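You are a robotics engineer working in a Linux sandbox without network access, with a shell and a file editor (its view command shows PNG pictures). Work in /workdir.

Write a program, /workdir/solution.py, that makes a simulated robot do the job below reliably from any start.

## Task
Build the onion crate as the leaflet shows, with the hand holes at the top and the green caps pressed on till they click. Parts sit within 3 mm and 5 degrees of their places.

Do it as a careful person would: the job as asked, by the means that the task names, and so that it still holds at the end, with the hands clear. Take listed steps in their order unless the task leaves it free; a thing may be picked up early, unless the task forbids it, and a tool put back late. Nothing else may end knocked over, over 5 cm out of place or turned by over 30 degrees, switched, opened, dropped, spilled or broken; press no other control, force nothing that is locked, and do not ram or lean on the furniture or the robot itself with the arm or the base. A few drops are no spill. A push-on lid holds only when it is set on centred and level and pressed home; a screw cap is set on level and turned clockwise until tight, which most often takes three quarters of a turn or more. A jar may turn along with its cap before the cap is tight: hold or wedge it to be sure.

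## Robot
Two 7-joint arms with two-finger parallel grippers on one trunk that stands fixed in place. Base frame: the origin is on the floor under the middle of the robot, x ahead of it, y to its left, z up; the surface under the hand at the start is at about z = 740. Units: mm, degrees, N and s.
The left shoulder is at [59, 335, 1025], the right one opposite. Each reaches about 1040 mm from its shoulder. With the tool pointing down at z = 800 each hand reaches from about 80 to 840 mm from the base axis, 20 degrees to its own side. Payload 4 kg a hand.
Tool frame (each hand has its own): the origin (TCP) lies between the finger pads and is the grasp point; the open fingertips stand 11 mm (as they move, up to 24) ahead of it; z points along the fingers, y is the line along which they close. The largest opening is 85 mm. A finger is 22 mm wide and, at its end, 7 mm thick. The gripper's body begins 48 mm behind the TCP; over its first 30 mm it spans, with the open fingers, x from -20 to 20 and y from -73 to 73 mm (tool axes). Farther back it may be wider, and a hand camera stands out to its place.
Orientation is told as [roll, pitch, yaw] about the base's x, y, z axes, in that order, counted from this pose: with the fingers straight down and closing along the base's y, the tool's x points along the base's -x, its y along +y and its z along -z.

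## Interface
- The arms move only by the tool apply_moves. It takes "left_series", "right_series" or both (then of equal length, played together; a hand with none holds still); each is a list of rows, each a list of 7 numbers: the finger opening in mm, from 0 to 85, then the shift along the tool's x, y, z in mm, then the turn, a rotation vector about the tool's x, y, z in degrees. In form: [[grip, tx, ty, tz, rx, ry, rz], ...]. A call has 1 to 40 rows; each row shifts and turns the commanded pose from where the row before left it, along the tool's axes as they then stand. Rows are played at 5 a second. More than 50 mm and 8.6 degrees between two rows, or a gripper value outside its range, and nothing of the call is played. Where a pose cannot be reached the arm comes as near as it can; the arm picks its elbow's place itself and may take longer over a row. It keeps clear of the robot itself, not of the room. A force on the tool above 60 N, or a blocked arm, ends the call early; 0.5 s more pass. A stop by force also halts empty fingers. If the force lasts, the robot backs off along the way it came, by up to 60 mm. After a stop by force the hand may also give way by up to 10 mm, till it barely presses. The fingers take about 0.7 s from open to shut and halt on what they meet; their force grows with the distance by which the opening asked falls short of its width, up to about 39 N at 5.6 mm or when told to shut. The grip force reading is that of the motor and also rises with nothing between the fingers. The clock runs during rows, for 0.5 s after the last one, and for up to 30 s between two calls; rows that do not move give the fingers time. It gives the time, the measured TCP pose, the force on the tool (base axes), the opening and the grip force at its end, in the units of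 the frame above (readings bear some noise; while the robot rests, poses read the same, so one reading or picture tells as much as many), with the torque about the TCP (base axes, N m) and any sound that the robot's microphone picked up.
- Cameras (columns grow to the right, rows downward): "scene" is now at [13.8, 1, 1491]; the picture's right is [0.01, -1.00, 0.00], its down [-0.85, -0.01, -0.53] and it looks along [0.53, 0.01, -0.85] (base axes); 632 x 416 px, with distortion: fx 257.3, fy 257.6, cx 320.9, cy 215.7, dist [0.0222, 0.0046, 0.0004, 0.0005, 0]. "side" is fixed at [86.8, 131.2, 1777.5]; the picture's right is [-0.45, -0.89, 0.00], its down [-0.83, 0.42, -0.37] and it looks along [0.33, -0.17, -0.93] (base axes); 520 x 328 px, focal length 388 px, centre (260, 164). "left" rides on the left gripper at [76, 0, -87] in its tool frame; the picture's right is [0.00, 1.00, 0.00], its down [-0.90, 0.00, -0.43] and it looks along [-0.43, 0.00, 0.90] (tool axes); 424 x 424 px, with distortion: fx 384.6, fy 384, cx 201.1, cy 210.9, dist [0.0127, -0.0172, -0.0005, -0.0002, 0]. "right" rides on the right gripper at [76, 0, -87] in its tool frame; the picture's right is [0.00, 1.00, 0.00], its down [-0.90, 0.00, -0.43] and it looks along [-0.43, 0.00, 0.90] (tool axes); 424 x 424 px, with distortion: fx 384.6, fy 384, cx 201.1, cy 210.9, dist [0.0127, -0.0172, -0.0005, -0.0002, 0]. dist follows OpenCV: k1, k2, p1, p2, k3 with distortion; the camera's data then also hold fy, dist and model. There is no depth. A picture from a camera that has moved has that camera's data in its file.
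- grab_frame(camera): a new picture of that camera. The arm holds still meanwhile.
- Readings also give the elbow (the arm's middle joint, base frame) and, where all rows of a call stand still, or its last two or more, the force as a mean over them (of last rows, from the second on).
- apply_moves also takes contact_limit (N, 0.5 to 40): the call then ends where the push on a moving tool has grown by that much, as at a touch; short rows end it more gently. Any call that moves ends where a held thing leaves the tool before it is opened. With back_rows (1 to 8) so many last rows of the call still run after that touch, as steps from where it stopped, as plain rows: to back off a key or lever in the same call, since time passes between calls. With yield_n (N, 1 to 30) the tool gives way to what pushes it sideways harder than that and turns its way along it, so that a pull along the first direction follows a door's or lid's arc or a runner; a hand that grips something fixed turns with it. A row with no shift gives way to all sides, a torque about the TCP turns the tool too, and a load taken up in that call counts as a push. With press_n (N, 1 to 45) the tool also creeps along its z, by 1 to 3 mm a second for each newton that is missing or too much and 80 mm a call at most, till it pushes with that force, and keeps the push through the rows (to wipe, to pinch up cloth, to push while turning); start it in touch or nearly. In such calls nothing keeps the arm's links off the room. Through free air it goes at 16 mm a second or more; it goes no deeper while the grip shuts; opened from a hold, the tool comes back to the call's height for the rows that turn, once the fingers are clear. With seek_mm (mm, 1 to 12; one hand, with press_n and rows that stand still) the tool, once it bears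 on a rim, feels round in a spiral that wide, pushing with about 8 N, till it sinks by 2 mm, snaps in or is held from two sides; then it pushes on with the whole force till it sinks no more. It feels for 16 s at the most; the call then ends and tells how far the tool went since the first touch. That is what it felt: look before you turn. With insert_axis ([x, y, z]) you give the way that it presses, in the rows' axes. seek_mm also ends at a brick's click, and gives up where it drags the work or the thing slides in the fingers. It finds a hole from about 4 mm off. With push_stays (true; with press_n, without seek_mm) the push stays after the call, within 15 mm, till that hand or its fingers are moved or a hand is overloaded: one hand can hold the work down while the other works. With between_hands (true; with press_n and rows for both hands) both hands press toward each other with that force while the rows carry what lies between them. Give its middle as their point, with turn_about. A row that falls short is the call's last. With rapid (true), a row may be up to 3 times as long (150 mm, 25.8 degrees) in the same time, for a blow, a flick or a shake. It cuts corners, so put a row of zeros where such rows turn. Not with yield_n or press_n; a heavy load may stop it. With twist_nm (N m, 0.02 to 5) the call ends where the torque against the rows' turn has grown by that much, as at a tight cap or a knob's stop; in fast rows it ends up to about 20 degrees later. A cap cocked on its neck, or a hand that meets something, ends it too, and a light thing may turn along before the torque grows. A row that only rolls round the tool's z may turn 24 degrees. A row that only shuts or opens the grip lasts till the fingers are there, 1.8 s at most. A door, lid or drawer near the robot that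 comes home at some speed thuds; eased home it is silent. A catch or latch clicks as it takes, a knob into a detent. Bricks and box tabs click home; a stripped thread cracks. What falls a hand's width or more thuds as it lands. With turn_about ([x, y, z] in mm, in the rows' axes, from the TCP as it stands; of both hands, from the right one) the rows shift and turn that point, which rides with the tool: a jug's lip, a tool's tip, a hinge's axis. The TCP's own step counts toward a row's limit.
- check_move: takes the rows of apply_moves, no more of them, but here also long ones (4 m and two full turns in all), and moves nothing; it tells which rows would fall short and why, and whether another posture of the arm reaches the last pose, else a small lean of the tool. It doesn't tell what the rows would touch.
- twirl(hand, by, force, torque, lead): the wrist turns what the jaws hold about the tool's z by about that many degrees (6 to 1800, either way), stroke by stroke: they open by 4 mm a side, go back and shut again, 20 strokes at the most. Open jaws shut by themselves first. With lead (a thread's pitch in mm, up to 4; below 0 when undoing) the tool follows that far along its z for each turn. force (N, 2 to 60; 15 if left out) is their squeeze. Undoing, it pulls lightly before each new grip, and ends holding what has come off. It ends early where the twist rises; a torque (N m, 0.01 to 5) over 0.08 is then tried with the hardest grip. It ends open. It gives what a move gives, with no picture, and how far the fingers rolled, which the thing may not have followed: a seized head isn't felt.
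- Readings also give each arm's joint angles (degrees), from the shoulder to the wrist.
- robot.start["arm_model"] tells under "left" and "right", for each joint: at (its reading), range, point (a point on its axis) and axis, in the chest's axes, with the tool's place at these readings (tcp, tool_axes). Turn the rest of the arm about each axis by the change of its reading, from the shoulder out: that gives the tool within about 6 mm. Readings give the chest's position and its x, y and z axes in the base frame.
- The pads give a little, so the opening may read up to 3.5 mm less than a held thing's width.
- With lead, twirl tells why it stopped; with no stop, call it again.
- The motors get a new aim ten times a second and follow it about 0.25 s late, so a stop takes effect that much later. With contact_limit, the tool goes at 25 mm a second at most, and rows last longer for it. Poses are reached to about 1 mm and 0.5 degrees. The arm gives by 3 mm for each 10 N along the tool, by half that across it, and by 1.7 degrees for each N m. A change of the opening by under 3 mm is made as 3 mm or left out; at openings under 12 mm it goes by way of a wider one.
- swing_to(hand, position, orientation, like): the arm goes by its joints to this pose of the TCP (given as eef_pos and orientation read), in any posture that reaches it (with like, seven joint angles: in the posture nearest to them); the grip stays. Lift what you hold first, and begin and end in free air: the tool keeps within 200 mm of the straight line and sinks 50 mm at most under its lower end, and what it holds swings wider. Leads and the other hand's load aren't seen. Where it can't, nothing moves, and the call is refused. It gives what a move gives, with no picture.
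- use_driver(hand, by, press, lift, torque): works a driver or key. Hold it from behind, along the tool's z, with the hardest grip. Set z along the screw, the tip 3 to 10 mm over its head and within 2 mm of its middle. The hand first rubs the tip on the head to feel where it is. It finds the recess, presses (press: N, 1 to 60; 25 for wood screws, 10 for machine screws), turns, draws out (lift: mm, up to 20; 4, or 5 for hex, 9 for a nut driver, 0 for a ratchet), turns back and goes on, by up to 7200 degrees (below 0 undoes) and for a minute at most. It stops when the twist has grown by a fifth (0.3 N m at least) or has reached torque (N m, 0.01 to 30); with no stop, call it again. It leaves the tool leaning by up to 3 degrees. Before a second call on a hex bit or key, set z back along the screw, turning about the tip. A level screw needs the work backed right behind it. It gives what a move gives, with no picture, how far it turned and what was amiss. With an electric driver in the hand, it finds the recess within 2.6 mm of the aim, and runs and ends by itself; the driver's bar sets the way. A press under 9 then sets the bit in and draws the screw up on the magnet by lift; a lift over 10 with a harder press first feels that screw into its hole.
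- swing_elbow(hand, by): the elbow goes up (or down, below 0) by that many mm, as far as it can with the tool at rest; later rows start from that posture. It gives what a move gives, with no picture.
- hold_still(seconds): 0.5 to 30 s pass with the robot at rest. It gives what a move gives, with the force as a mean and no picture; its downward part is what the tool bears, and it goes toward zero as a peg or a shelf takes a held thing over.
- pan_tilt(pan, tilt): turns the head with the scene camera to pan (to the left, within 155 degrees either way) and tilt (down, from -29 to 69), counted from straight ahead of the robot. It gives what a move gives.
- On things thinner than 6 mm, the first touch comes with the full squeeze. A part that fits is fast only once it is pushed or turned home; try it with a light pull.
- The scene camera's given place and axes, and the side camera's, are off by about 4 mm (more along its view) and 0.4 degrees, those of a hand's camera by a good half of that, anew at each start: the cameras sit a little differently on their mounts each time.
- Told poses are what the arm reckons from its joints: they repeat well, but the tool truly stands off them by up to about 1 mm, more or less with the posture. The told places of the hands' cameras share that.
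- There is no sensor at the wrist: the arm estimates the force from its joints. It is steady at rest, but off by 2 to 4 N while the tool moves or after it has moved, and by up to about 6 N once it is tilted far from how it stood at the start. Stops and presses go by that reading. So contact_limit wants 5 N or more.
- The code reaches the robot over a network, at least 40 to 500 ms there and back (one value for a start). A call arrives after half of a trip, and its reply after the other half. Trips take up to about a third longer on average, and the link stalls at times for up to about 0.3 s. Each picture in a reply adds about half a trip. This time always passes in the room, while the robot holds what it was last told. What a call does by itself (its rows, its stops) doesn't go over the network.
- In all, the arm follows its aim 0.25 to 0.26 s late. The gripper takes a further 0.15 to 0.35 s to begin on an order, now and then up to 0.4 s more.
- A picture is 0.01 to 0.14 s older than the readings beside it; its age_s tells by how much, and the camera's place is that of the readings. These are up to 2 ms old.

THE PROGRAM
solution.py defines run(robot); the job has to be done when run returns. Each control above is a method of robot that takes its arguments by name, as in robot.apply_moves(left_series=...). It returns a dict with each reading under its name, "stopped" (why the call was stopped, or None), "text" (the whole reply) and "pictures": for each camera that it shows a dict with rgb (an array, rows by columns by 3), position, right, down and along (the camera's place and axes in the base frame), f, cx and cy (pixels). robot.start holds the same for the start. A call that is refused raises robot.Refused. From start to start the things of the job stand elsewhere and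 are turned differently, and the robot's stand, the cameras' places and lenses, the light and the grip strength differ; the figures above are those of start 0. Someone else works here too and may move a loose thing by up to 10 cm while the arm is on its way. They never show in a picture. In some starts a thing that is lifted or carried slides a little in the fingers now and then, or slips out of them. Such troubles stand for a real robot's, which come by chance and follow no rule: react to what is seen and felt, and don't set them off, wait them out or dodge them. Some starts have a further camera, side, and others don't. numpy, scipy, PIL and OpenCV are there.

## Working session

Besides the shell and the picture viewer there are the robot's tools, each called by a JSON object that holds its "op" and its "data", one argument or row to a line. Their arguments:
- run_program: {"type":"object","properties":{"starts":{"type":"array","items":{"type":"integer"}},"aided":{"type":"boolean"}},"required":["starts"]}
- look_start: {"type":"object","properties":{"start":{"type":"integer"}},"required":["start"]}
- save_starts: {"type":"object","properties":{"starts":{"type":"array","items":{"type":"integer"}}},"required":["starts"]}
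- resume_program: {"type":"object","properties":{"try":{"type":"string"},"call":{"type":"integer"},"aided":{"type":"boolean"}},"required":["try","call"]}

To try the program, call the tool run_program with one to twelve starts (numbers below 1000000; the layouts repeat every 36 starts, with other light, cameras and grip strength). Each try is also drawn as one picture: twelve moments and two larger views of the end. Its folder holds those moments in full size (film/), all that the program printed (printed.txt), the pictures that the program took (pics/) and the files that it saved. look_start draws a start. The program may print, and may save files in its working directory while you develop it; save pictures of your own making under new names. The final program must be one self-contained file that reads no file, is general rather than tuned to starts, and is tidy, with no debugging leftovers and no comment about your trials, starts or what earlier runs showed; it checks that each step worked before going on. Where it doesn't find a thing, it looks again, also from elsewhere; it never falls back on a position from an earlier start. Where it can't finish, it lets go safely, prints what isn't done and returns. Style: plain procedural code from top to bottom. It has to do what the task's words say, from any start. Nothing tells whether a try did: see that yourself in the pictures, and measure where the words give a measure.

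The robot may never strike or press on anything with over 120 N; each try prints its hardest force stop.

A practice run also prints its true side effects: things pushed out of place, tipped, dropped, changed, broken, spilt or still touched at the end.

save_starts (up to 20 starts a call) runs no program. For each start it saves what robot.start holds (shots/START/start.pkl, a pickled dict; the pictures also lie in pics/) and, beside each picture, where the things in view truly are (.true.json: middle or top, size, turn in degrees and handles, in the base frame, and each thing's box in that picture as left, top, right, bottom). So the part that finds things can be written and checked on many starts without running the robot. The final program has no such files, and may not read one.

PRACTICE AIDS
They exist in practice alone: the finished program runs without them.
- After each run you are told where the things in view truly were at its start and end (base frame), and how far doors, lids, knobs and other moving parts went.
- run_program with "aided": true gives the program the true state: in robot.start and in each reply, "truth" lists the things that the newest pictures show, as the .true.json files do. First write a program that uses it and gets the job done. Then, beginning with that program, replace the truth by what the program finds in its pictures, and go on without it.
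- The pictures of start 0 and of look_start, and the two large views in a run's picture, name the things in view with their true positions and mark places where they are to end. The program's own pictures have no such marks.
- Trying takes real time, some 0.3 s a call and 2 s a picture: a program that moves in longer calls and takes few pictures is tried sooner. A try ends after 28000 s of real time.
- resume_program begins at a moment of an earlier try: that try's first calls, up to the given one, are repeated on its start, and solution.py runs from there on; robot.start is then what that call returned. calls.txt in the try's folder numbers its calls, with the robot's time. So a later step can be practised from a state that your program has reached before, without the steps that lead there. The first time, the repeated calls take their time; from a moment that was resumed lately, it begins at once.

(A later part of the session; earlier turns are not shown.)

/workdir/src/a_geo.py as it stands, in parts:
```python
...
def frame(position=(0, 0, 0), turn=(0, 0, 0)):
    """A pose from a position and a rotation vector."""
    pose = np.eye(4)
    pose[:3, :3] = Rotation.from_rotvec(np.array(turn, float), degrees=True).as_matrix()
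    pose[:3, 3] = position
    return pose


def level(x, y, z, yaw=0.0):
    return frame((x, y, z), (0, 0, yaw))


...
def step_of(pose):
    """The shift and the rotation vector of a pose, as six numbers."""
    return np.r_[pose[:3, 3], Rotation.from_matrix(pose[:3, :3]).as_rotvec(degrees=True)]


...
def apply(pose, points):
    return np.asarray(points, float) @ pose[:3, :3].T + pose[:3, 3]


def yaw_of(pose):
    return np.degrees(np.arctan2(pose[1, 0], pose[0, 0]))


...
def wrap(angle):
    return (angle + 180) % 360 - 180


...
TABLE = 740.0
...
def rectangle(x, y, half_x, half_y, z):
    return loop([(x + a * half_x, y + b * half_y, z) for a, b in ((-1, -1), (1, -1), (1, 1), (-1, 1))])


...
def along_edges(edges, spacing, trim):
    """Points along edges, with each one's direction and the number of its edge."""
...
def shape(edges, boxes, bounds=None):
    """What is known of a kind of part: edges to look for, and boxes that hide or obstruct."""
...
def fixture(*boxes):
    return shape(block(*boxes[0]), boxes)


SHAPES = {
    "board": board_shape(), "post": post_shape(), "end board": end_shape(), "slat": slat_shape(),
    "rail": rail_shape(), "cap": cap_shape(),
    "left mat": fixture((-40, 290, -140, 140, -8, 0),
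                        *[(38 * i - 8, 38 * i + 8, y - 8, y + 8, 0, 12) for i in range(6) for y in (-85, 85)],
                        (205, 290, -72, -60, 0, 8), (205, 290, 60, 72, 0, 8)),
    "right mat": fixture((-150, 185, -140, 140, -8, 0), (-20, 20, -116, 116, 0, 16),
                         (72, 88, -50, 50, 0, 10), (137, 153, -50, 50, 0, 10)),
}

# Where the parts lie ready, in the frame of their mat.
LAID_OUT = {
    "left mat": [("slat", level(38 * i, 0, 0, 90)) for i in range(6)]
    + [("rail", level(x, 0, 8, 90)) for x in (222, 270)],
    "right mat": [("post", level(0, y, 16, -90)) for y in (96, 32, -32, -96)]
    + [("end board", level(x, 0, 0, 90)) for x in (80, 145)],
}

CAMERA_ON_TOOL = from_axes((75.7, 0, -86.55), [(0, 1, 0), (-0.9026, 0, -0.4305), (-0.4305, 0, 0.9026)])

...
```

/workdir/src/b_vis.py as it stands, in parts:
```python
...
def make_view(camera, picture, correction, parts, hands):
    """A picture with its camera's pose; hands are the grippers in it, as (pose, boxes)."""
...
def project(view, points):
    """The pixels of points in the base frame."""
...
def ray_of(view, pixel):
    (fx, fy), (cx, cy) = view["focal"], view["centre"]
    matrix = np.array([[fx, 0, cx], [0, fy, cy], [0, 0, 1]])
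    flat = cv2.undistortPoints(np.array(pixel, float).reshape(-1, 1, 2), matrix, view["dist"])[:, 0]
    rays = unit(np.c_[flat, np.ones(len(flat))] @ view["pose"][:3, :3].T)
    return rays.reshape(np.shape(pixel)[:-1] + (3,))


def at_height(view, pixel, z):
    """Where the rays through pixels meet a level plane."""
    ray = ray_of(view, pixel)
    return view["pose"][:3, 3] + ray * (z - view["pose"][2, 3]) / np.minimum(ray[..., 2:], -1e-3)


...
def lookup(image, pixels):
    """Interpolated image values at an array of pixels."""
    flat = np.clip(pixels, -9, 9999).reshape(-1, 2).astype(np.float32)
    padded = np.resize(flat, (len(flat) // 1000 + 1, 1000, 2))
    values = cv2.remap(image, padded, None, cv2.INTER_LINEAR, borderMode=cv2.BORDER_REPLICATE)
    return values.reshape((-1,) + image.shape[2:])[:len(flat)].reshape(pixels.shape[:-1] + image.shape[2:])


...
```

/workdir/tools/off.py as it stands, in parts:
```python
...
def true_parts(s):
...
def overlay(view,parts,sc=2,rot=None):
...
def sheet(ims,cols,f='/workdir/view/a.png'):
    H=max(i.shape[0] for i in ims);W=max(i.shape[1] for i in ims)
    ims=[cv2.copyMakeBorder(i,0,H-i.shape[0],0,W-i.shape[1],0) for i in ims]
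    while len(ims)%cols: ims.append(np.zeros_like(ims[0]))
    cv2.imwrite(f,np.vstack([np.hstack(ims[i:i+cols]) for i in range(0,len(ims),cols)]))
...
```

View /workdir/start0/pics/000_scene.png

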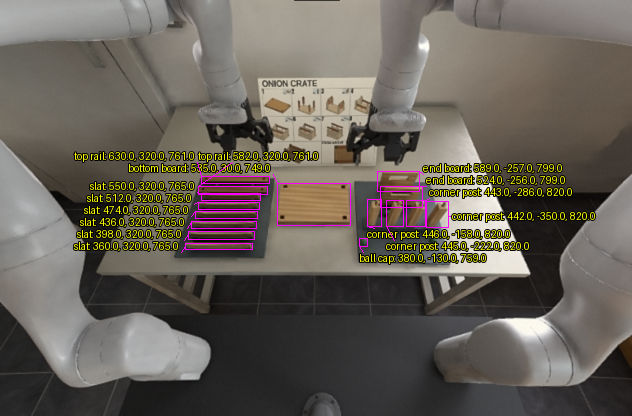

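```bash
cd /workdir; ls runs/003_start0 runs/004_start0 runs/005_start0 runs/006_start0 runs/007_start0; cat tools/summ.py; python3 -c "
import pickle
d=pickle.load(open('shots/0/start.pkl','rb'))
print([k for k in d]); import pprint; pprint.pprint(d['arm_model'],width=200,compact=True)
for k in d:
    if k not in('pictures','text','arm_model'): print(k,d[k])
"
```

```text
runs/003_start0:
calls.txt
endside.pkl
endside.png
film
film.png
hole.pkl
hole.png
leaf0.pkl
leaf0.png
leaf1.pkl
leaf1.png
leaf2.pkl
leaf2.png
leaf3.pkl
leaf3.png
leaf4.pkl
leaf4.png
leaf5.pkl
leaf5.png
leaf6.pkl
leaf6.png
leaf7.pkl
leaf7.png
pics
post0.pkl
post0.png
post1.pkl
post1.png
post2.pkl
post2.png
post3.pkl
post3.png
postside.pkl
postside.png
postside2.pkl
postside2.png
postside3.pkl
postside3.png
printed.txt
slat0.pkl
slat0.png
slat1.pkl
slat1.png
slat2.pkl
slat2.png
slat3.pkl
slat3.png
solution.py

runs/004_start0:
calls.txt
film
film.png
grip.pkl
grip.png
gripper.pkl
gripper.png
gripper2.pkl
gripper2.png
held.pkl
held.png
pics
pre.pkl
pre.png
pre2.pkl
pre2.png
printed.txt
solution.py
tenon0.pkl
tenon0.png
tenon1.pkl
tenon1.png
tenon2.pkl
tenon2.png

runs/005_start0:
calls.txt
film
film.png
left_b00.pkl
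left_b00.png
left_b01.pkl
left_b01.png
left_b02.pkl
left_b02.png
left_b03.pkl
left_b03.png
left_b04.pkl
left_b04.png
left_b05.pkl
left_b05.png
left_b06.pkl
left_b06.png
left_b07.pkl
left_b07.png
left_b08.pkl
left_b08.png
left_b09.pkl
left_b09.png
left_b10.pkl
left_b10.png
left_b11.pkl
left_b11.png
left_b12.pkl
left_b12.png
left_b13.pkl
left_b13.png
left_b14.pkl
left_b14.png
left_b15.pkl
left_b15.png
left_b16.pkl
left_b16.png
left_b17.pkl
left_b17.png
left_b18.pkl
left_b18.png
left_b19.pkl
left_b19.png
left_b20.pkl
left_b20.png
left_b21.pkl
left_b21.png
left_b22.pkl
left_b22.png
left_b23.pkl
left_b23.png
left_b24.pkl
left_b24.png
left_b25.pkl
left_b25.png
pics
printed.txt
right_b00.pkl
right_b00.png
right_b01.pkl
right_b01.png
right_b02.pkl
right_b02.png
right_b03.pkl
right_b03.png
right_b04.pkl
right_b04.png
right_b05.pkl
right_b05.png
right_b06.pkl
right_b06.png
right_b07.pkl
right_b07.png
right_b08.pkl
right_b08.png
right_b09.pkl
right_b09.png
right_b10.pkl
right_b10.png
right_b11.pkl
right_b11.png
right_b12.pkl
right_b12.png
right_b13.pkl
right_b13.png
right_b14.pkl
right_b14.png
right_b15.pkl
right_b15.png
right_b16.pkl
right_b16.png
right_b17.pkl
right_b17.png
right_b18.pkl
right_b18.png
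right_b19.pkl
right_b19.png
right_b20.pkl
right_b20.png
right_b21.pkl
right_b21.png
right_b22.pkl
right_b22.png
right_b23.pkl
right_b23.png
right_b24.pkl
right_b24.png
right_b25.pkl
right_b25.png
solution.py

runs/006_start0:
c_grip.pkl
c_grip.png
c_pre.pkl
c_pre.png
c_side.pkl
c_side.png
c_under.pkl
c_under.png
calls.txt
film
film.png
pics
printed.txt
r_grip.pkl
r_grip.png
r_pre.pkl
r_pre.png
r_under.pkl
r_under.png
s_end.pkl
s_end.png
s_grip.pkl
s_grip.png
s_held.pkl
s_held.png
s_pre.pkl
s_pre.png
s_side.pkl
s_side.png
s_side2.pkl
s_side2.png
solution.py

runs/007_start0:
calls.txt
film
film.png
hover.pkl
hover.png
p-10.pkl
p-10.png
p0-1.pkl
p0-1.png
p00.pkl
p00.png
p01.pkl
p01.png
p02.pkl
p02.png
p10.pkl
p10.png
p20.pkl
p20.png
pics
printed.txt
solution.py
import json,glob,pickle,numpy as np
for s in range(36):
    th={}
    for f in glob.glob(f'shots/{s}/pics/*.true.json'):
        for t in json.load(open(f))['things']:
            th[(t['name'],tuple(t['centre']))]=t
    st=pickle.load(open(f'shots/{s}/start.pkl','rb'))
    print('==',s,list(st['pictures']),st['chest position'],st['head pan, tilt'],st['left_eef_pos'],st['right_eef_pos'], st['left_orientation'],st['right_orientation'])
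    names=sorted(set(k[0] for k in th))
    for n in names:
        L=[t for k,t in th.items() if k[0]==n]
        print('  ',n,set(tuple(t['size']) for t in L),[(*[int(c) for c in t['centre']],int(t['yaw'])) for t in L])
['stopped', 'text', 'time_s', 'left_eef_pos', 'left_orientation', 'left_ft_force', 'left_ft_torque', 'left_finger_gap', 'left_grasp_force', 'left_joint angles', 'left_elbow', 'right_eef_pos', 'right_orientation', 'right_ft_force', 'right_ft_torque', 'right_finger_gap', 'right_grasp_force', 'right_joint angles', 'right_elbow', 'chest position', 'chest axes', 'head pan, tilt', 'pictures', 'arm_model']
{'left': {'at': [-13.09, 30.91, -49.8, 80.82, 23.58, 79.04, 142.87],
          'axis': [[0.0, 0.0, -1.0], [-0.2264, 0.974, 0.0], [0.5004, 0.1163, 0.858], [0.4922, 0.777, -0.3924], [0.783, -0.5921, -0.1904], [0.6032, 0.7976, 0.0003], [0.0, 0.0004, -1.0]],
          'point': [[60.0, 330.0, -128.4], [58.8, 335.2, 0.0], [162.6, 365.9, 180.5], [264.7, 385.4, 363.5], [424.8, 257.1, 326.3], [507.7, 194.2, 306.2], [507.6, 194.1, 138.7]],
          'range': [[-175.0, 175.0], [-126.0, 126.0], [-175.0, 175.0], [2.0, 145.0], [-175.0, 175.0], [-117.0, 117.0], [-175.0, 175.0]],
          'slides': [False, False, False, False, False, False, False],
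          'tcp': [507.6, 194.2, -3.3],
          'tool_axes': [[-1.0, -0.0006, 0.0], [-0.0006, 1.0, 0.0004], [0.0, 0.0004, -1.0]]},
 'right': {'at': [1.95, 21.36, -38.04, 82.73, 13.2, 80.39, 139.77],
           'axis': [[0.0, 0.0, 1.0], [-0.0341, 0.9994, 0.0], [-0.364, -0.0124, -0.9313], [-0.6004, 0.7676, 0.2244], [-0.7524, -0.6372, 0.1666], [-0.6464, 0.763, -0.0007], [-0.0007, 0.0003, 1.0]],
           'point': [[60.0, -330.0, -128.4], [60.2, -335.4, 0.0], [137.0, -339.1, 195.9], [209.7, -331.6, 393.3], [362.7, -193.9, 360.0], [442.3, -126.3, 342.3], [442.3, -126.2, 174.9]],
           'range': [[-175.0, 175.0], [-126.0, 126.0], [-175.0, 175.0], [2.0, 145.0], [-175.0, 175.0], [-117.0, 117.0], [-175.0, 175.0]],
           'slides': [False, False, False, False, False, False, False],
           'tcp': [442.4, -126.2, 32.8],
           'tool_axes': [[-1.0, -0.0007, -0.0007], [-0.0007, 1.0, -0.0003], [0.0007, -0.0003, -1.0]]}}
stopped None
time_s 0.0
left_eef_pos [507.5, 194.4, 1021.4]
left_orientation [0.0, 0.0, 0.1]
left_ft_force [0.0, 0.0, 0.0]
left_ft_torque [0.0, 0.0, 0.0]
left_finger_gap 85.3
left_grasp_force 0.1
left_joint angles [-13.1, 30.9, -49.8, 80.8, 23.6, 79.0, 142.9]
left_elbow [264.9, 386.1, 1388.0]
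right_eef_pos [442.5, -125.9, 1057.7]
right_orientation [0.0, 0.0, 0.1]
right_ft_force [0.0, 0.0, 0.0]
right_ft_torque [0.0, 0.0, 0.0]
right_finger_gap 85.3
right_grasp_force 0.0
right_joint angles [2.0, 21.4, -38.0, 82.7, 13.2, 80.4, 139.8]
right_elbow [209.9, -332.0, 1418.0]
chest position [0.1, 0.2, 1024.6]
chest axes [[1.0, 0.0004, 0.0], [-0.0004, 1.0, 0.0], [0.0, 0.0, 1.0]]
head pan, tilt [0.7, 57.7]
```

```bash
cd /workdir; cat > /tmp/t1.py <<'E'
exec(open('/workdir/tools/off.py').read())
ims=[]
for s in range(36):
    st=pickle.load(open(f'shots/{s}/start.pkl','rb'))
    v=make_view('scene',st['pictures']['scene'],np.eye(4),[],[])
    xs=np.arange(900,120,-4.0); ys=np.arange(620,-520,-4.0)
    P=np.stack([*np.meshgrid(xs,ys,indexing='ij'),np.full((len(xs),len(ys)),750.)],-1)
    im=(lookup(st['pictures']['scene']['rgb'],project(v,P)))[:,:,::-1].copy()
    cv2.putText(im,str(s),(3,14),0,0.5,(0,255,255),1)
    ims.append(im)
sheet(ims,6)
E
python3 /tmp/t1.py
```

```text
(no output)
```

View /workdir/view/a.png

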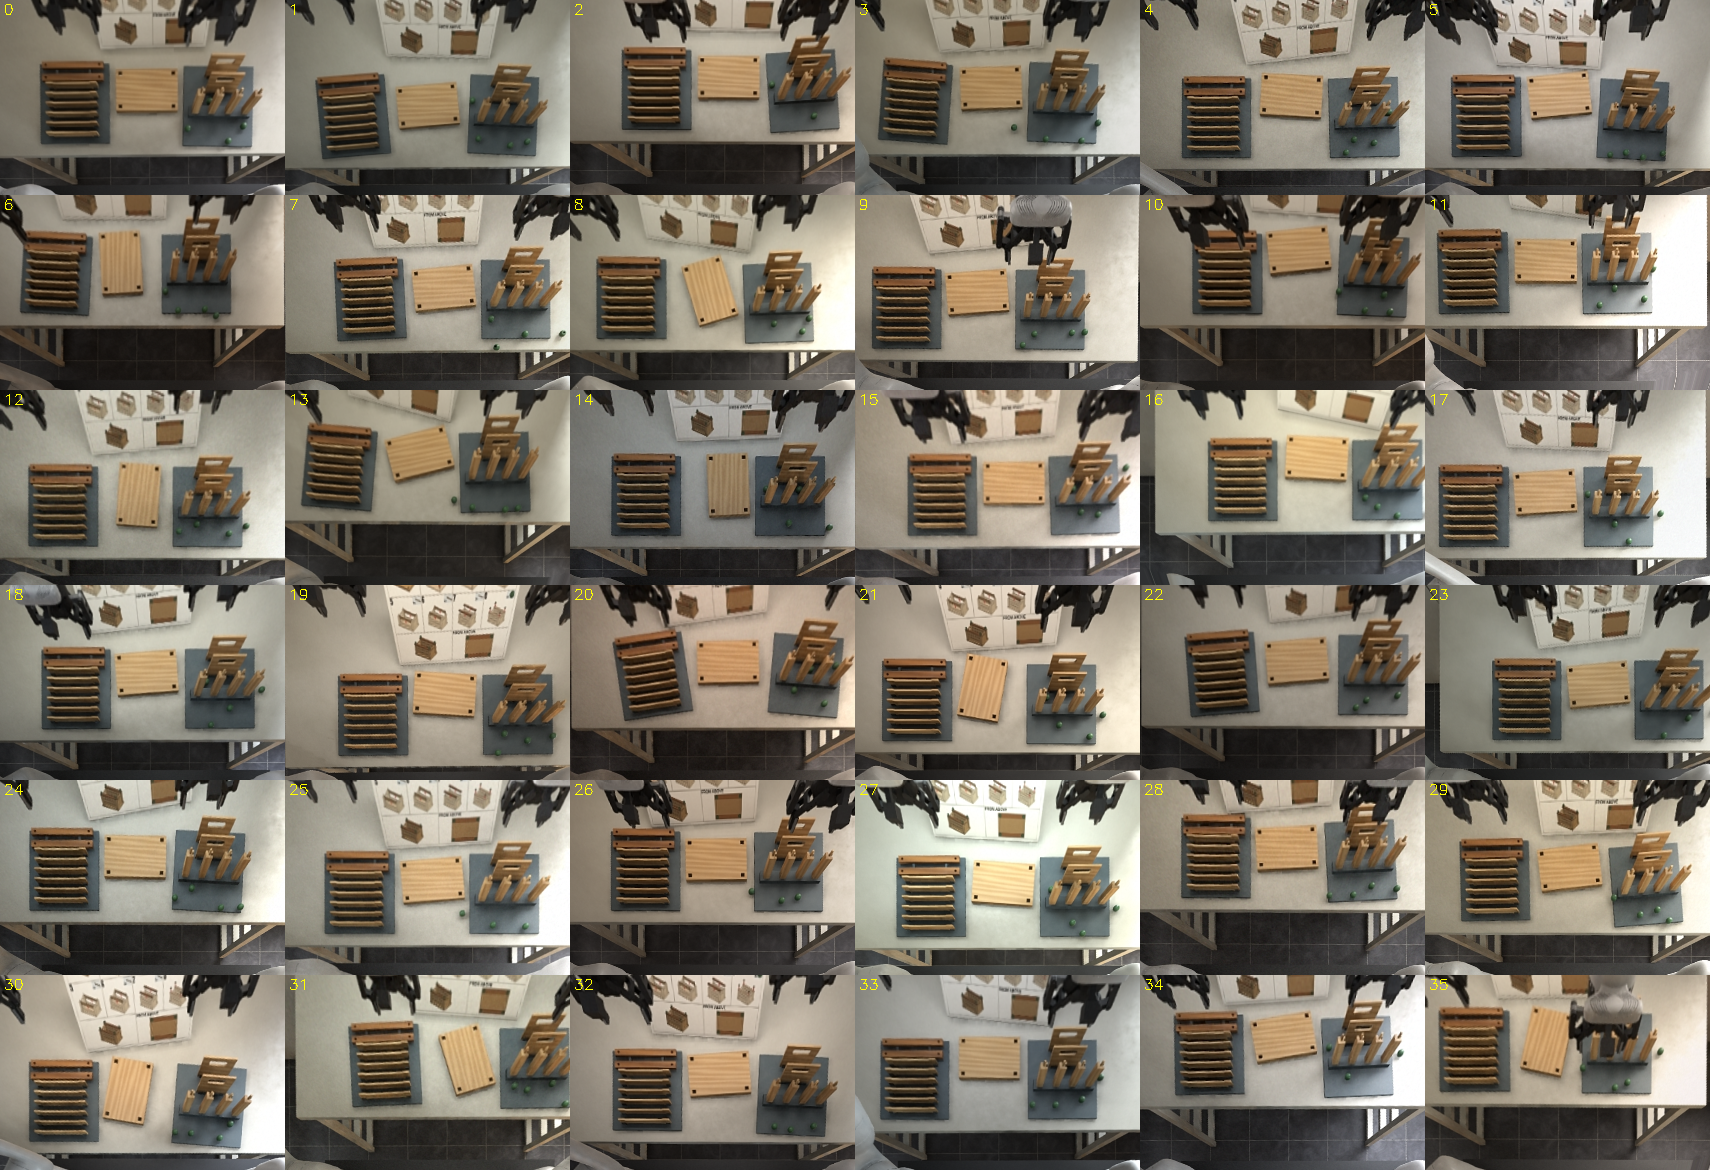

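```bash
cd /workdir; python3 - <<'E'
import cv2,numpy as np
ims=[]
for s,box in ((19,(230,40,450,200)),(30,(200,30,420,190))):
    im=cv2.imread(f'shots/{s}/pics/000_scene.png'); x0,y0,x1,y1=box
    ims.append(cv2.resize(im[y0:y1,x0:x1],None,fx=4,fy=4,interpolation=cv2.INTER_CUBIC))
cv2.imwrite('view/a.png',np.hstack(ims))
E
ls shots/19/pics shots/30/pics shots/0/pics; python3 -c "
import json
for t in json.load(open('/workdir/shots/19/pics/000_scene.true.json'))['things']: print(t)" | cut -c1-200 | head -4
```

```text
shots/0/pics:
000_left.json
000_left.png
000_left.true.json
000_right.json
000_right.png
000_right.true.json
000_scene.json
000_scene.png
000_scene.true.json
000_side.json
000_side.png
000_side.true.json

shots/19/pics:
000_left.json
000_left.png
000_left.true.json
000_right.json
000_right.png
000_right.true.json
000_scene.json
000_scene.png
000_scene.true.json
000_side.json
000_side.png
000_side.true.json

shots/30/pics:
000_left.json
000_left.png
000_left.true.json
000_right.json
000_right.png
000_right.true.json
000_scene.json
000_scene.png
000_scene.true.json
000_side.json
000_side.png
000_side.true.json
{'name': 'bottom board', 'centre': [469.0, -18.0, 749.0], 'size': [244.0, 164.0, 18.0], 'yaw': -94.0, 'tilt': 0, 'foot_top_z': [740.0, 758.0], 'box': [245, 179, 337, 242]}
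{'name': 'slat', 'centre': [260.0, 270.0, 765.0], 'size': [197.0, 7.0, 34.0], 'yaw': -90.0, 'tilt': 0, 'foot_top_z': [748.0, 782.0], 'box': [134, 290, 227, 315]}
{'name': 'slat', 'centre': [298.0, 270.0, 765.0], 'size': [197.0, 7.0, 34.0], 'yaw': -90.0, 'tilt': 0, 'foot_top_z': [748.0, 782.0], 'box': [135, 275, 226, 298]}
{'name': 'slat', 'centre': [336.0, 270.0, 765.0], 'size': [197.0, 7.0, 34.0], 'yaw': -90.0, 'tilt': 0, 'foot_top_z': [748.0, 782.0], 'box': [137, 260, 225, 283]}
```

View /workdir/view/a.png

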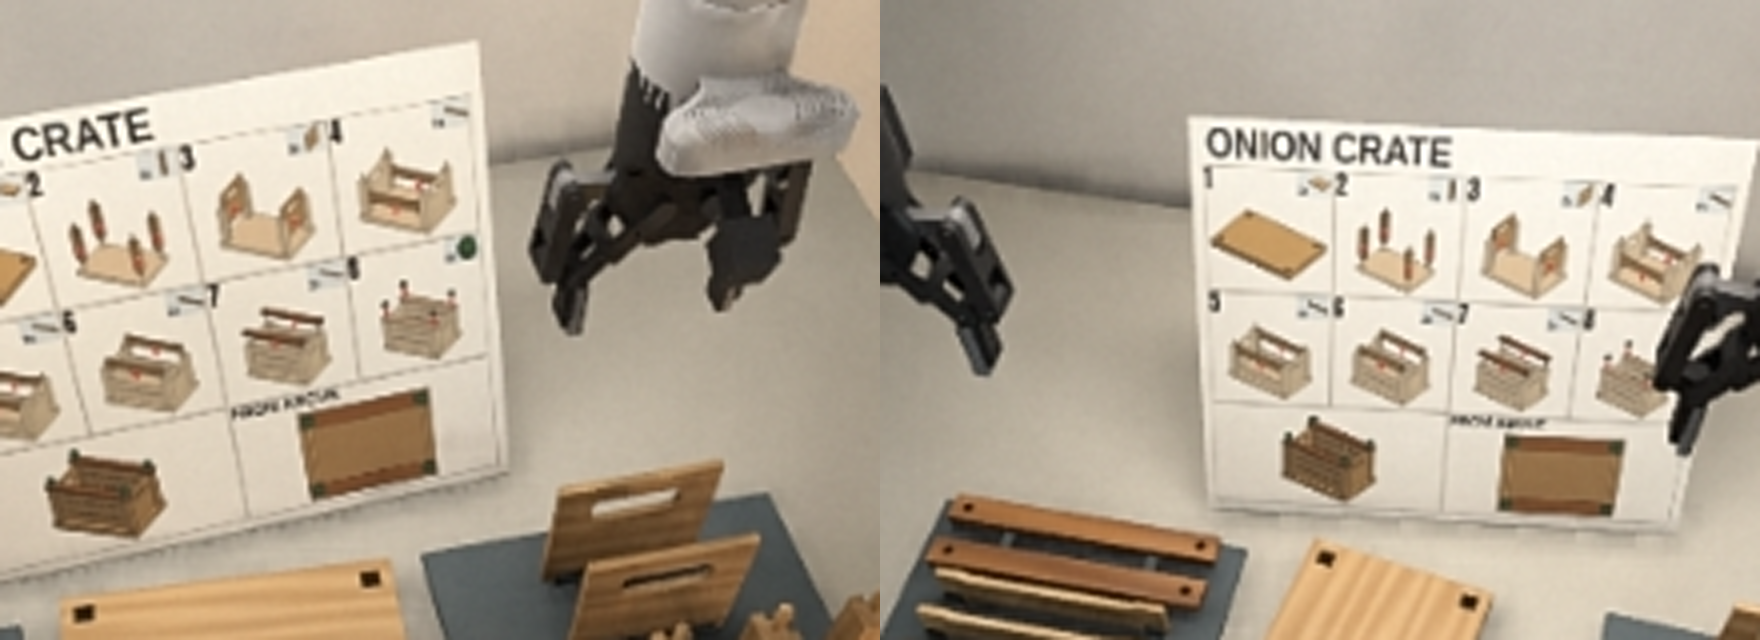

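```bash
cd /workdir; cat > /tmp/t1.py <<'E'
exec(open('/workdir/tools/off.py').read())
from scipy.optimize import least_squares
def V(s): 
    st=pickle.load(open(f'shots/{s}/start.pkl','rb')); return make_view('scene',st['pictures']['scene'],np.eye(4),[],[])
v=V(30); px=lambda x,y:np.array([(x-880+.5)/4-.5+200,(y+.5)/4-.5+30])
obs=np.array([px(1189,117),px(1210,508),px(1677,530),px(1762,140)])
def corners(p):
    x,y,yaw,W,H,lean=p; T=level(x,y,740,yaw)@frame(turn=(0,lean,0))
    return T,apply(T,[(0,W/2,H),(0,W/2,0),(0,-W/2,0),(0,-W/2,H)])
r=least_squares(lambda p:(project(v,corners(p)[1])-obs).ravel(),[600,0,0,400,300,20]); print(r.x,r.fun)
T=corners(r.x)[0]
def on(p):
    ray=ray_of(v,p); o=apply(inv(T),v['pose'][:3,3]); d=ray@T[:3,:3]; return o-d*o[0]/d[0]
for q in ((1504,436),(1624,440),(1615,516),(1498,513),(1283,480),(1283,440),(1312,417),(1378,440),(1374,480),(1347,503)): print(q,on(px(*q)))
v=V(19); px=lambda x,y:np.array([(x+.5)/4-.5+230,(y+.5)/4-.5+40])
obs=np.array([px(477,41),px(510,473),px(299,413),px(430,387),px(437,474),px(312,500)])
E
python3 /tmp/t1.py
```

```text
[627.91  65.22   7.47 422.17 302.13  28.46] [-0.08  0.17  0.1  -0.23  0.05  0.24 -0.05 -0.17]
(1504, 436) [  0.   -47.76  77.84]
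(1624, 440) [   0.   -150.14   79.23]
(1615, 516) [   0.   -153.84   11.12]
(1498, 513) [  0.   -49.81   8.49]
(1283, 480) [ -0.   144.23  28.93]
(1283, 440) [  0.   143.76  64.91]
(1312, 417) [  0.   118.36  86.12]
(1378, 440) [ 0.   60.67 69.08]
(1374, 480) [ 0.   62.84 33.21]
(1347, 503) [ 0.   86.43 10.64]
```

```bash
cd /workdir; cat > /tmp/t2.py <<'E'
exec(open('/workdir/tools/off.py').read())
ims=[]
for s in (0,6,14,20,27,17,10,13):
    st=pickle.load(open(f'shots/{s}/start.pkl','rb'))
    v=make_view('scene',st['pictures']['scene'],np.eye(4),[],[])
    P=true_parts(s)
    xs=np.arange(300,800,10.);ys=np.arange(-500,500,10.)
    G=np.stack([*np.meshgrid(xs,ys,indexing='ij'),np.full((len(xs),len(ys)),740.)],-1).reshape(-1,3)
    c=lookup(v['image'],project(v,G)); c=c[c.sum(1)>np.median(c.sum(1))]; w=np.median(c,0)
    im=v['image']/w
    def at(p): 
        c=lookup(im,project(v,p)); r,g,b=c.T; return np.percentile((r-b)/(r+b),[5,50,95]),np.percentile(c.mean(1),[5,50,95])
    g=np.array([(x,y,0) for x in range(-90,91,10) for y in range(-50,51,10)])
    ring=np.array([(x,y,-18) for x in range(-130,131,10) for y in (-100,100)])
    print(s,w,'board',*at(apply(P[0]['pose'],g)),'ring',*at(apply(P[0]['pose'],ring)),'mat',*at(apply(P[1]['pose'],[(x,y,0) for x in range(0,150,10) for y in (-125,125)])))
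    v['parts']=P
    im=overlay(v,P,4)
    c=project(v,P[0]['pose'][:3,3])*4; x0=int(max(c[0]-760,0)); y0=int(max(c[1]-200,0))
    if s in (0,14,20): ims.append(im[y0:y0+500,x0:x0+1520])
sheet(ims,1)
E
python3 /tmp/t2.py
```

```text
0 [0.61 0.55 0.49] board [0.18 0.21 0.22] [0.84 0.89 0.95] ring [-0.03 -0.02  0.11] [0.88 0.92 0.95] mat [-0.14 -0.13 -0.07] [0.35 0.42 0.52]
6 [0.61 0.55 0.49] board [0.16 0.18 0.2 ] [0.89 0.96 1.02] ring [-0.05 -0.04 -0.04] [0.92 1.   1.13] mat [-0.14 -0.13 -0.1 ] [0.4  0.47 0.56]
14 [0.54 0.52 0.51] board [0.18 0.19 0.22] [0.85 0.92 0.98] ring [-0.04 -0.03 -0.03] [0.76 0.96 1.11] mat [-0.15 -0.14 -0.13] [0.38 0.45 0.55]
20 [0.7  0.61 0.53] board [0.18 0.19 0.21] [0.91 0.96 1.  ] ring [-0.03 -0.02  0.05] [0.94 1.03 1.1 ] mat [-0.13 -0.12 -0.11] [0.37 0.46 0.56]
27 [0.94 0.92 0.84] board [0.13 0.16 0.18] [0.88 0.92 0.96] ring [-0.04 -0.04 -0.03] [0.82 0.96 1.09] mat [-0.15 -0.13 -0.12] [0.35 0.42 0.57]
17 [0.8  0.76 0.71] board [0.18 0.2  0.22] [0.77 0.83 0.88] ring [-0.01 -0.01  0.02] [0.79 0.85 0.97] mat [-0.12 -0.11  0.12] [0.31 0.47 0.67]
10 [0.57 0.52 0.42] board [0.15 0.17 0.19] [1.   1.05 1.09] ring [-0.07 -0.06  0.07] [1.04 1.08 1.18] mat [-0.17 -0.16 -0.12] [0.45 0.54 0.64]
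13 [0.63 0.58 0.5 ] board [0.19 0.21 0.23] [0.88 0.93 0.98] ring [-0.02 -0.01  0.04] [0.89 0.95 1.1 ] mat [-0.13 -0.13  0.08] [0.38 0.52 0.64]
```

View /workdir/view/a.png

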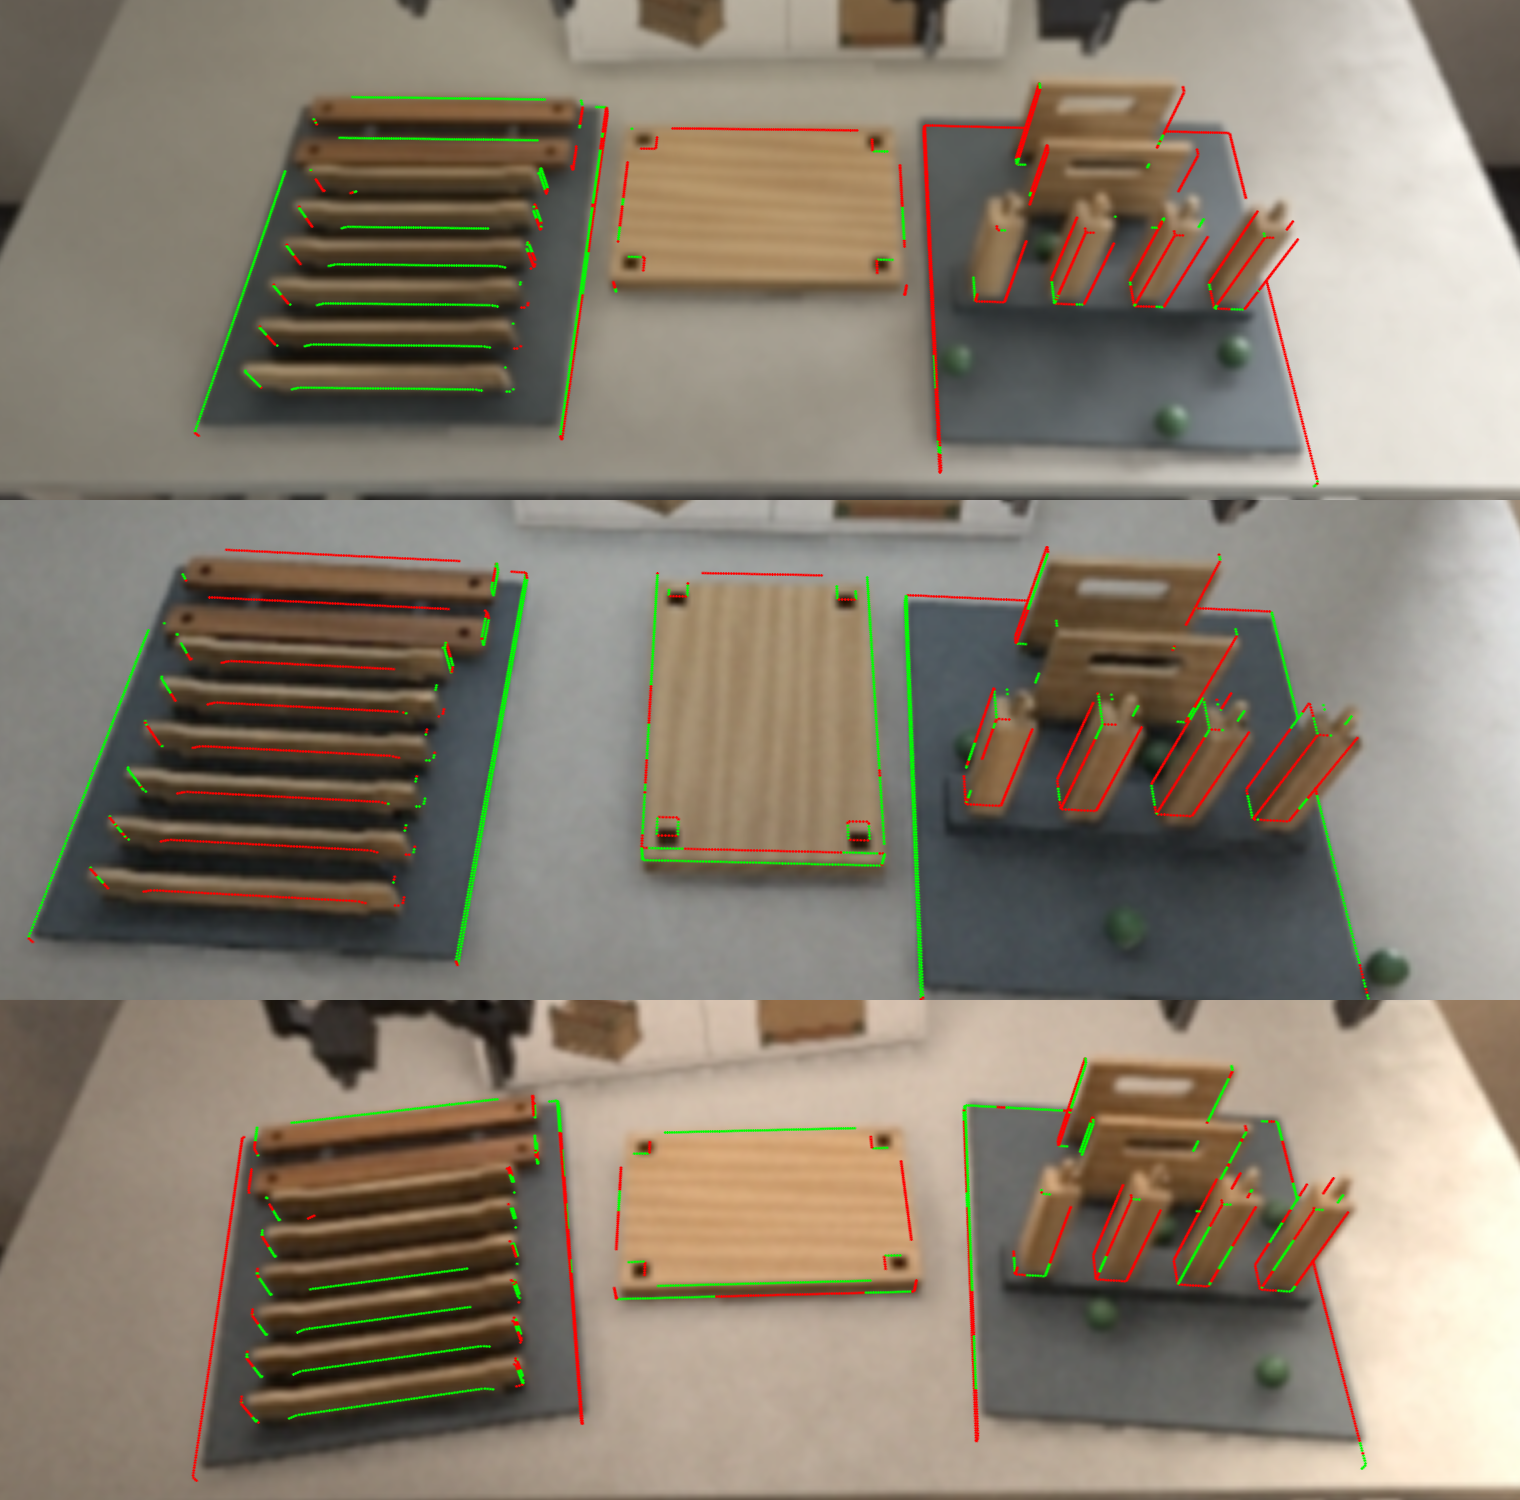

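```bash
cd /workdir; python3 - <<'E'
import re
s=open('src/a_geo.py').read()
s=s.replace('fixture((-40, 290, -140, 140, -8, 0)','fixture((-33, 290, -140, 140, -8, 0)').replace('fixture((-150, 185, -140, 140, -8, 0)','fixture((-133, 187, -140, 140, -8, 0)')
s=s.replace('''(137, 153, -50, 50, 0, 10)),
''','''(137, 153, -50, 50, 0, 10)),
    "leaflet": fixture((0, 4, -211, 211, 0, 302)),
''')
s=s.replace('''CAMERA_ON_TOOL =''','''LEAFLET_LEAN = frame(turn=(0, 28, 0))
CAMERA_ON_TOOL =''')
open('src/a_geo.py','w').write(s)
E
cat > src/c_find.py <<'E'
# ---------------------------------------------------------------- finding things by colour

def colour_maps(view):
    """How much each pixel looks like wood, the pale table, a dark mat or a green cap."""
    if "colours" not in view:
        height, width = view["image"].shape[:2]
        pixels = np.stack(np.meshgrid(np.arange(0, width, 6), np.arange(0, height, 6)), -1).reshape(-1, 2)
        places = at_height(view, pixels, TABLE)
        ahead = (places[:, 0] > 150) & (places[:, 0] < 900) & (np.abs(places[:, 1]) < 600)
        colours = lookup(view["image"], pixels[ahead] if ahead.sum() > 200 else pixels)
        white = np.median(colours[colours[:, 2] >= np.percentile(colours[:, 2], 75)], axis=0)
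        red, green, blue = np.moveaxis(view["image"] / white, 2, 0)
        wood = np.clip(((red - blue) / (red + blue + 0.1) - 0.05) / 0.08, 0, 1)
        bright = np.clip(((red + green + blue) / 3 - 0.5) / 0.2, 0, 1)
        view["colours"] = {"wood": wood, "pale": (1 - wood) * bright, "dark": (1 - wood) * (1 - bright),
                           "green": (green - np.maximum(red, blue)) / (green + 0.08)}
    return view["colours"]


def ring(box, margin, spacing=30.0):
    """Points round the top of a box, that far outside its edge."""
    x0, x1, y0, y1, _, z = box
    outline = rectangle((x0 + x1) / 2, (y0 + y1) / 2, (x1 - x0) / 2 + margin, (y1 - y0) / 2 + margin, z)
    return along_edges(outline, spacing, 5.0)[0]


def colour_marks(kind):
    """Points in a thing's frame, and the colour that is to be seen at them."""
    box = SHAPES[kind]["boxes"][0]
    if kind == "leaflet":
        pictures = [(9, 79, -152, -49, 0), (25, 72, 66, 140, 0)]
        upright = LEAFLET_LEAN @ frame(turn=(0, -90, 0))
        return [(colour, apply(upright, np.vstack([ring((*p[:4], 0, 0), margin, 15.0) for p in pictures])))
                for colour, margin in (("wood", -9), ("pale", 18))]
    if kind == "board":
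        return [("wood", np.vstack([ring(box, -7), ring(box, -50)])), ("pale", ring(box, 14))]
    wood = [apply(pose, SHAPES[name]["middle"] + along) for name, pose in LAID_OUT[kind]
            for along in np.outer((-0.7, 0, 0.7), np.eye(3)[2 if name == "post" else 0])
            * np.ptp(SHAPES[name]["wire"], axis=0) / 2]
    return [("dark", ring(box, -7)), ("pale", ring(box, 12)), ("wood", np.array(wood))]


def find_by_colour(view, kind, z, low, high):
    """The level pose, between two corners (x, y, yaw), at which a thing's colours match best."""
    maps, marks = colour_maps(view), colour_marks(kind)
    for step in (np.array([14.0, 14.0, 9.0]), np.array([3.0, 3.0, 1.5])):
        xs, ys, yaws = (np.arange(a, b + s / 2, s) for a, b, s in zip(low, high, step))
        places = np.array([(x, y, z) for x in xs for y in ys], np.float32)
        blurred = {colour: cv2.GaussianBlur(maps[colour], (0, 0), step[0] / 9) for colour, _ in marks}
        scores = np.array([np.mean([lookup(blurred[colour], project(view, places[:, None] + apply(
            level(0, 0, 0, yaw), points))).mean(1) for colour, points in marks], axis=0) for yaw in yaws])
        turn, place = np.unravel_index(scores.argmax(), scores.shape)
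        best = np.array([*places[place, :2], yaws[turn]])
        low, high = best - step, best + step
    return level(best[0], best[1], z, best[2]), scores.max()


E
cat > /tmp/t3.py <<'E'
exec(open('/workdir/tools/off.py').read())
import time
for s in range(36):
    st=pickle.load(open(f'shots/{s}/start.pkl','rb'))
    v=make_view('scene',st['pictures']['scene'],np.eye(4),[],[])
    P=true_parts(s); t=time.time(); o=f'{s:2d}'
    for p,(z,lo,hi) in zip(P,((758,(250,-350,-90),(820,350,81)),(748,(150,0,-27),(620,620,27)),(748,(230,-620,-27),(700,0,27)))):
        T,sc=find_by_colour(v,p['kind'],z,lo,hi); e=step_of(inv(p['pose'])@T); o+=' | %5.1f %5.1f %5.1f  %.2f'%(e[0],e[1],wrap(2*e[5])/2,sc)
    b=P[0]['pose']
    T,sc=find_by_colour(v,'leaflet',740,(b[0,3]+60,b[1,3]-250,-27),(b[0,3]+350,b[1,3]+250,27))
    far=apply(inv(T),apply(b,SHAPES['board']['wire']))[:,0].max()
    print(o,'| leaf %4.0f %4.0f %5.1f %.2f gap %.0f'%(T[0,3]-b[0,3],T[1,3]-b[1,3],yaw_of(T),sc,-far),'%.1fs'%(time.time()-t))
E
python3 /tmp/t3.py
```

```text
 0 |  -5.0  -4.0   0.0  0.88 |  -8.0   3.0   1.5  0.83 |   1.8   8.0  -0.3  0.82 | leaf  184  -13   0.0 0.84 gap 102 0.8s
 1 |  -6.8  -9.4  -0.5  0.98 |  -3.4   8.3   0.1  0.87 |  -2.2  13.9  -0.3  0.90 | leaf  204  -30   0.0 0.99 gap 112 0.8s
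 2 |  -7.0  -4.0   0.0  1.00 |   7.0   8.0   0.0  0.87 |   1.4   8.9  -0.9  0.85 | leaf  204   -5  -1.5 1.00 gap 119 0.8s
 3 |  -3.2  -5.9  -0.5  0.96 |   6.1  -0.6  -0.2  0.86 |  -1.8   0.9   0.6  0.85 | leaf  167   -3   1.5 1.00 gap 84 0.8s
 4 |  -0.3 -13.0   0.0  1.00 |  -8.0   0.0   0.0  0.90 |  -8.4   2.2   0.0  0.84 | leaf  151  -31   6.0 1.00 gap 47 0.8s
 5 |  -4.0  -9.6   0.0  1.00 |  -5.9   9.1  -0.6  0.89 | -12.6   5.6  -0.0  0.88 | leaf  120   48   0.0 0.99 gap 26 0.8s
 6 |  13.3   6.3   0.0  1.00 |  -0.6  -8.0  -0.2  0.87 |  -9.5  -5.0  -0.3  0.86 | leaf  184   25   0.0 1.00 gap 58 0.8s
 7 |  -7.2 -11.3   0.0  1.00 |  -5.8   4.2   0.7  0.91 |  -5.0  10.0   0.0  0.82 | leaf  176   76   3.0 1.00 gap 92 0.8s
 8 |   9.7  -9.2  -0.5  0.99 |   1.0  12.0   0.0  0.88 |  -3.7  11.1  -0.3  0.80 | leaf  190   56  -9.0 0.99 gap 34 0.7s
 9 |   6.0  -0.5  -0.5  0.98 |   9.0   1.0   0.0  0.84 |   3.0   0.0   0.0  0.88 | leaf  178   -8   0.0 0.74 gap 86 0.8s
10 |  -0.9  -9.0   0.0  1.00 |   2.0   2.0   0.0  0.84 |  -4.5   5.3  -0.6  0.83 | leaf  156  -25  -1.5 0.93 gap 60 0.8s
11 |  -5.0  -9.0   0.0  0.71 | -12.9   5.3   1.7  0.69 |  -6.4   7.1  -0.9  0.78 | leaf  198  -59 -10.5 0.78 gap 103 0.8s
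12 | -11.8  -2.8   1.0  0.98 |   1.0   3.0   0.0  0.86 |  -6.0   3.0  -1.5  0.86 | leaf  190  -25   6.0 1.00 gap 52 0.9s
13 |  -2.8 -10.6   0.0  1.00 |   1.5   7.1  -1.6  0.88 | -10.0   1.3  -0.3  0.87 | leaf  190   81 -13.5 1.00 gap 36 0.9s
14 | -18.0   1.6   1.0  1.00 | -10.0   0.0   0.0  0.92 | -11.0   2.0   0.0  0.90 | leaf  184    0   1.5 0.98 gap 61 0.8s
15 | -10.0 -15.0   0.0  0.99 |  -8.0   5.0   0.0  0.92 |  -7.0   8.2   0.0  0.77 | leaf  176   45   7.5 0.93 gap 83 0.9s
16 |   6.0  -0.7   0.0  0.99 |   4.0  -6.0   0.0  0.89 |   1.0  -7.0  -1.5  0.78 | leaf  173  -62 -10.5 1.00 gap 84 0.8s
17 |  -2.7  -9.8   0.5  0.82 |   1.0   9.0   0.0  0.75 |  -6.0  12.0   0.0  0.81 | leaf  181  -50  -4.5 0.96 gap 85 0.9s
18 |   2.5  -7.2   0.5  1.00 |  -2.0   0.0   0.0  0.87 |  -2.0   2.0   1.5  0.87 | leaf  187   34   6.0 1.00 gap 103 0.8s
19 |   2.0 -13.9   1.0  1.00 |  -8.0   0.0   1.5  0.92 |  -3.0  -1.0   1.5  0.90 | leaf  134  -31   4.5 1.00 gap 32 0.9s
20 |   3.9  -7.1   0.5  1.00 |   0.7  -2.1   0.5  0.89 |  -2.0  -3.2  -0.9  0.82 | leaf  187   42  10.5 1.00 gap 91 0.8s
21 |   9.8   1.7   1.0  0.99 |   1.0   9.0   0.0  0.88 |  -6.0   7.0  -1.5  0.85 | leaf  167  -84   1.5 0.98 gap 29 0.9s
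22 |   3.8  -2.3  -0.5  1.00 |   8.9  -1.7  -0.2  0.90 |   1.0  -1.0   0.0  0.79 | leaf  192 -103   7.5 0.86 gap 90 0.8s
23 |  -1.4  -3.9  -1.5  0.99 |   3.0  -3.0   0.0  0.92 |   1.3   2.0  -0.3  0.80 | leaf  181   31   7.5 0.99 gap 98 0.9s
24 |   5.1  -5.9  -0.5  1.00 |   4.0   1.0   0.0  0.89 |   0.1  -1.7  -0.0  0.89 | leaf  201  -19  13.5 0.93 gap 81 0.8s
25 |  -2.7   3.3  -0.5  0.97 |  15.0   9.0   0.0  0.83 |   8.0   5.0  -1.5  0.84 | leaf  159  -28   1.5 1.00 gap 69 1.0s
26 |  -1.2  -9.0  -1.0  1.00 |   4.0   3.0   0.0  0.89 |  -5.0   8.0   0.0  0.81 | leaf  156   50   3.0 0.90 gap 72 0.8s
27 |  -0.2 -12.0   1.0  1.00 |  -5.0   0.0   0.0  0.91 |  -8.0   5.0   0.0  0.89 | leaf  184   67  -3.0 1.00 gap 96 0.7s
28 |   2.7  -6.1   0.0  0.99 |   8.0  -3.0   1.5  0.87 |  -3.4   2.2  -0.3  0.79 | leaf  170   28   7.5 0.95 gap 81 0.8s
29 |   0.1   1.0  -1.0  0.99 |  10.0   0.8   0.2  0.89 |   4.4   7.2  -0.3  0.81 | leaf  156  -89   0.0 0.94 gap 60 0.8s
30 |  -0.9   4.9   2.5  0.95 |  11.0   1.0   0.0  0.82 |   3.4   1.8  -0.0  0.85 | leaf  195  -41   7.5 1.00 gap 47 0.7s
31 |  -2.1   6.9  -0.5  1.00 |   7.2   4.7   0.5  0.86 |   2.1   5.0  -0.6  0.81 | leaf  190    6  -3.0 1.00 gap 47 0.8s
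32 |   5.6  -6.4  -1.0  1.00 |   3.0  -5.0   0.0  0.90 |  -0.7  -1.8  -0.6  0.88 | leaf  159   56  -3.0 1.00 gap 60 0.8s
33 |   0.2 -14.0   1.0  1.00 |  -4.9  -8.0   0.4  0.91 |  -5.0   3.0   0.0  0.87 | leaf  156  -33  -4.5 0.99 gap 69 0.9s
34 |  -7.2 -11.9   0.5  0.99 |   0.1   8.0  -1.1  0.85 |  -7.5   6.3  -0.9  0.76 | leaf  148   37   4.5 1.00 gap 57 0.8s
35 |  -3.8   3.3   0.0  0.94 |   8.1   7.9   2.4  0.87 |   2.7   2.0  -4.2  0.70 | leaf  198    0   1.5 0.97 gap 60 0.9s
```

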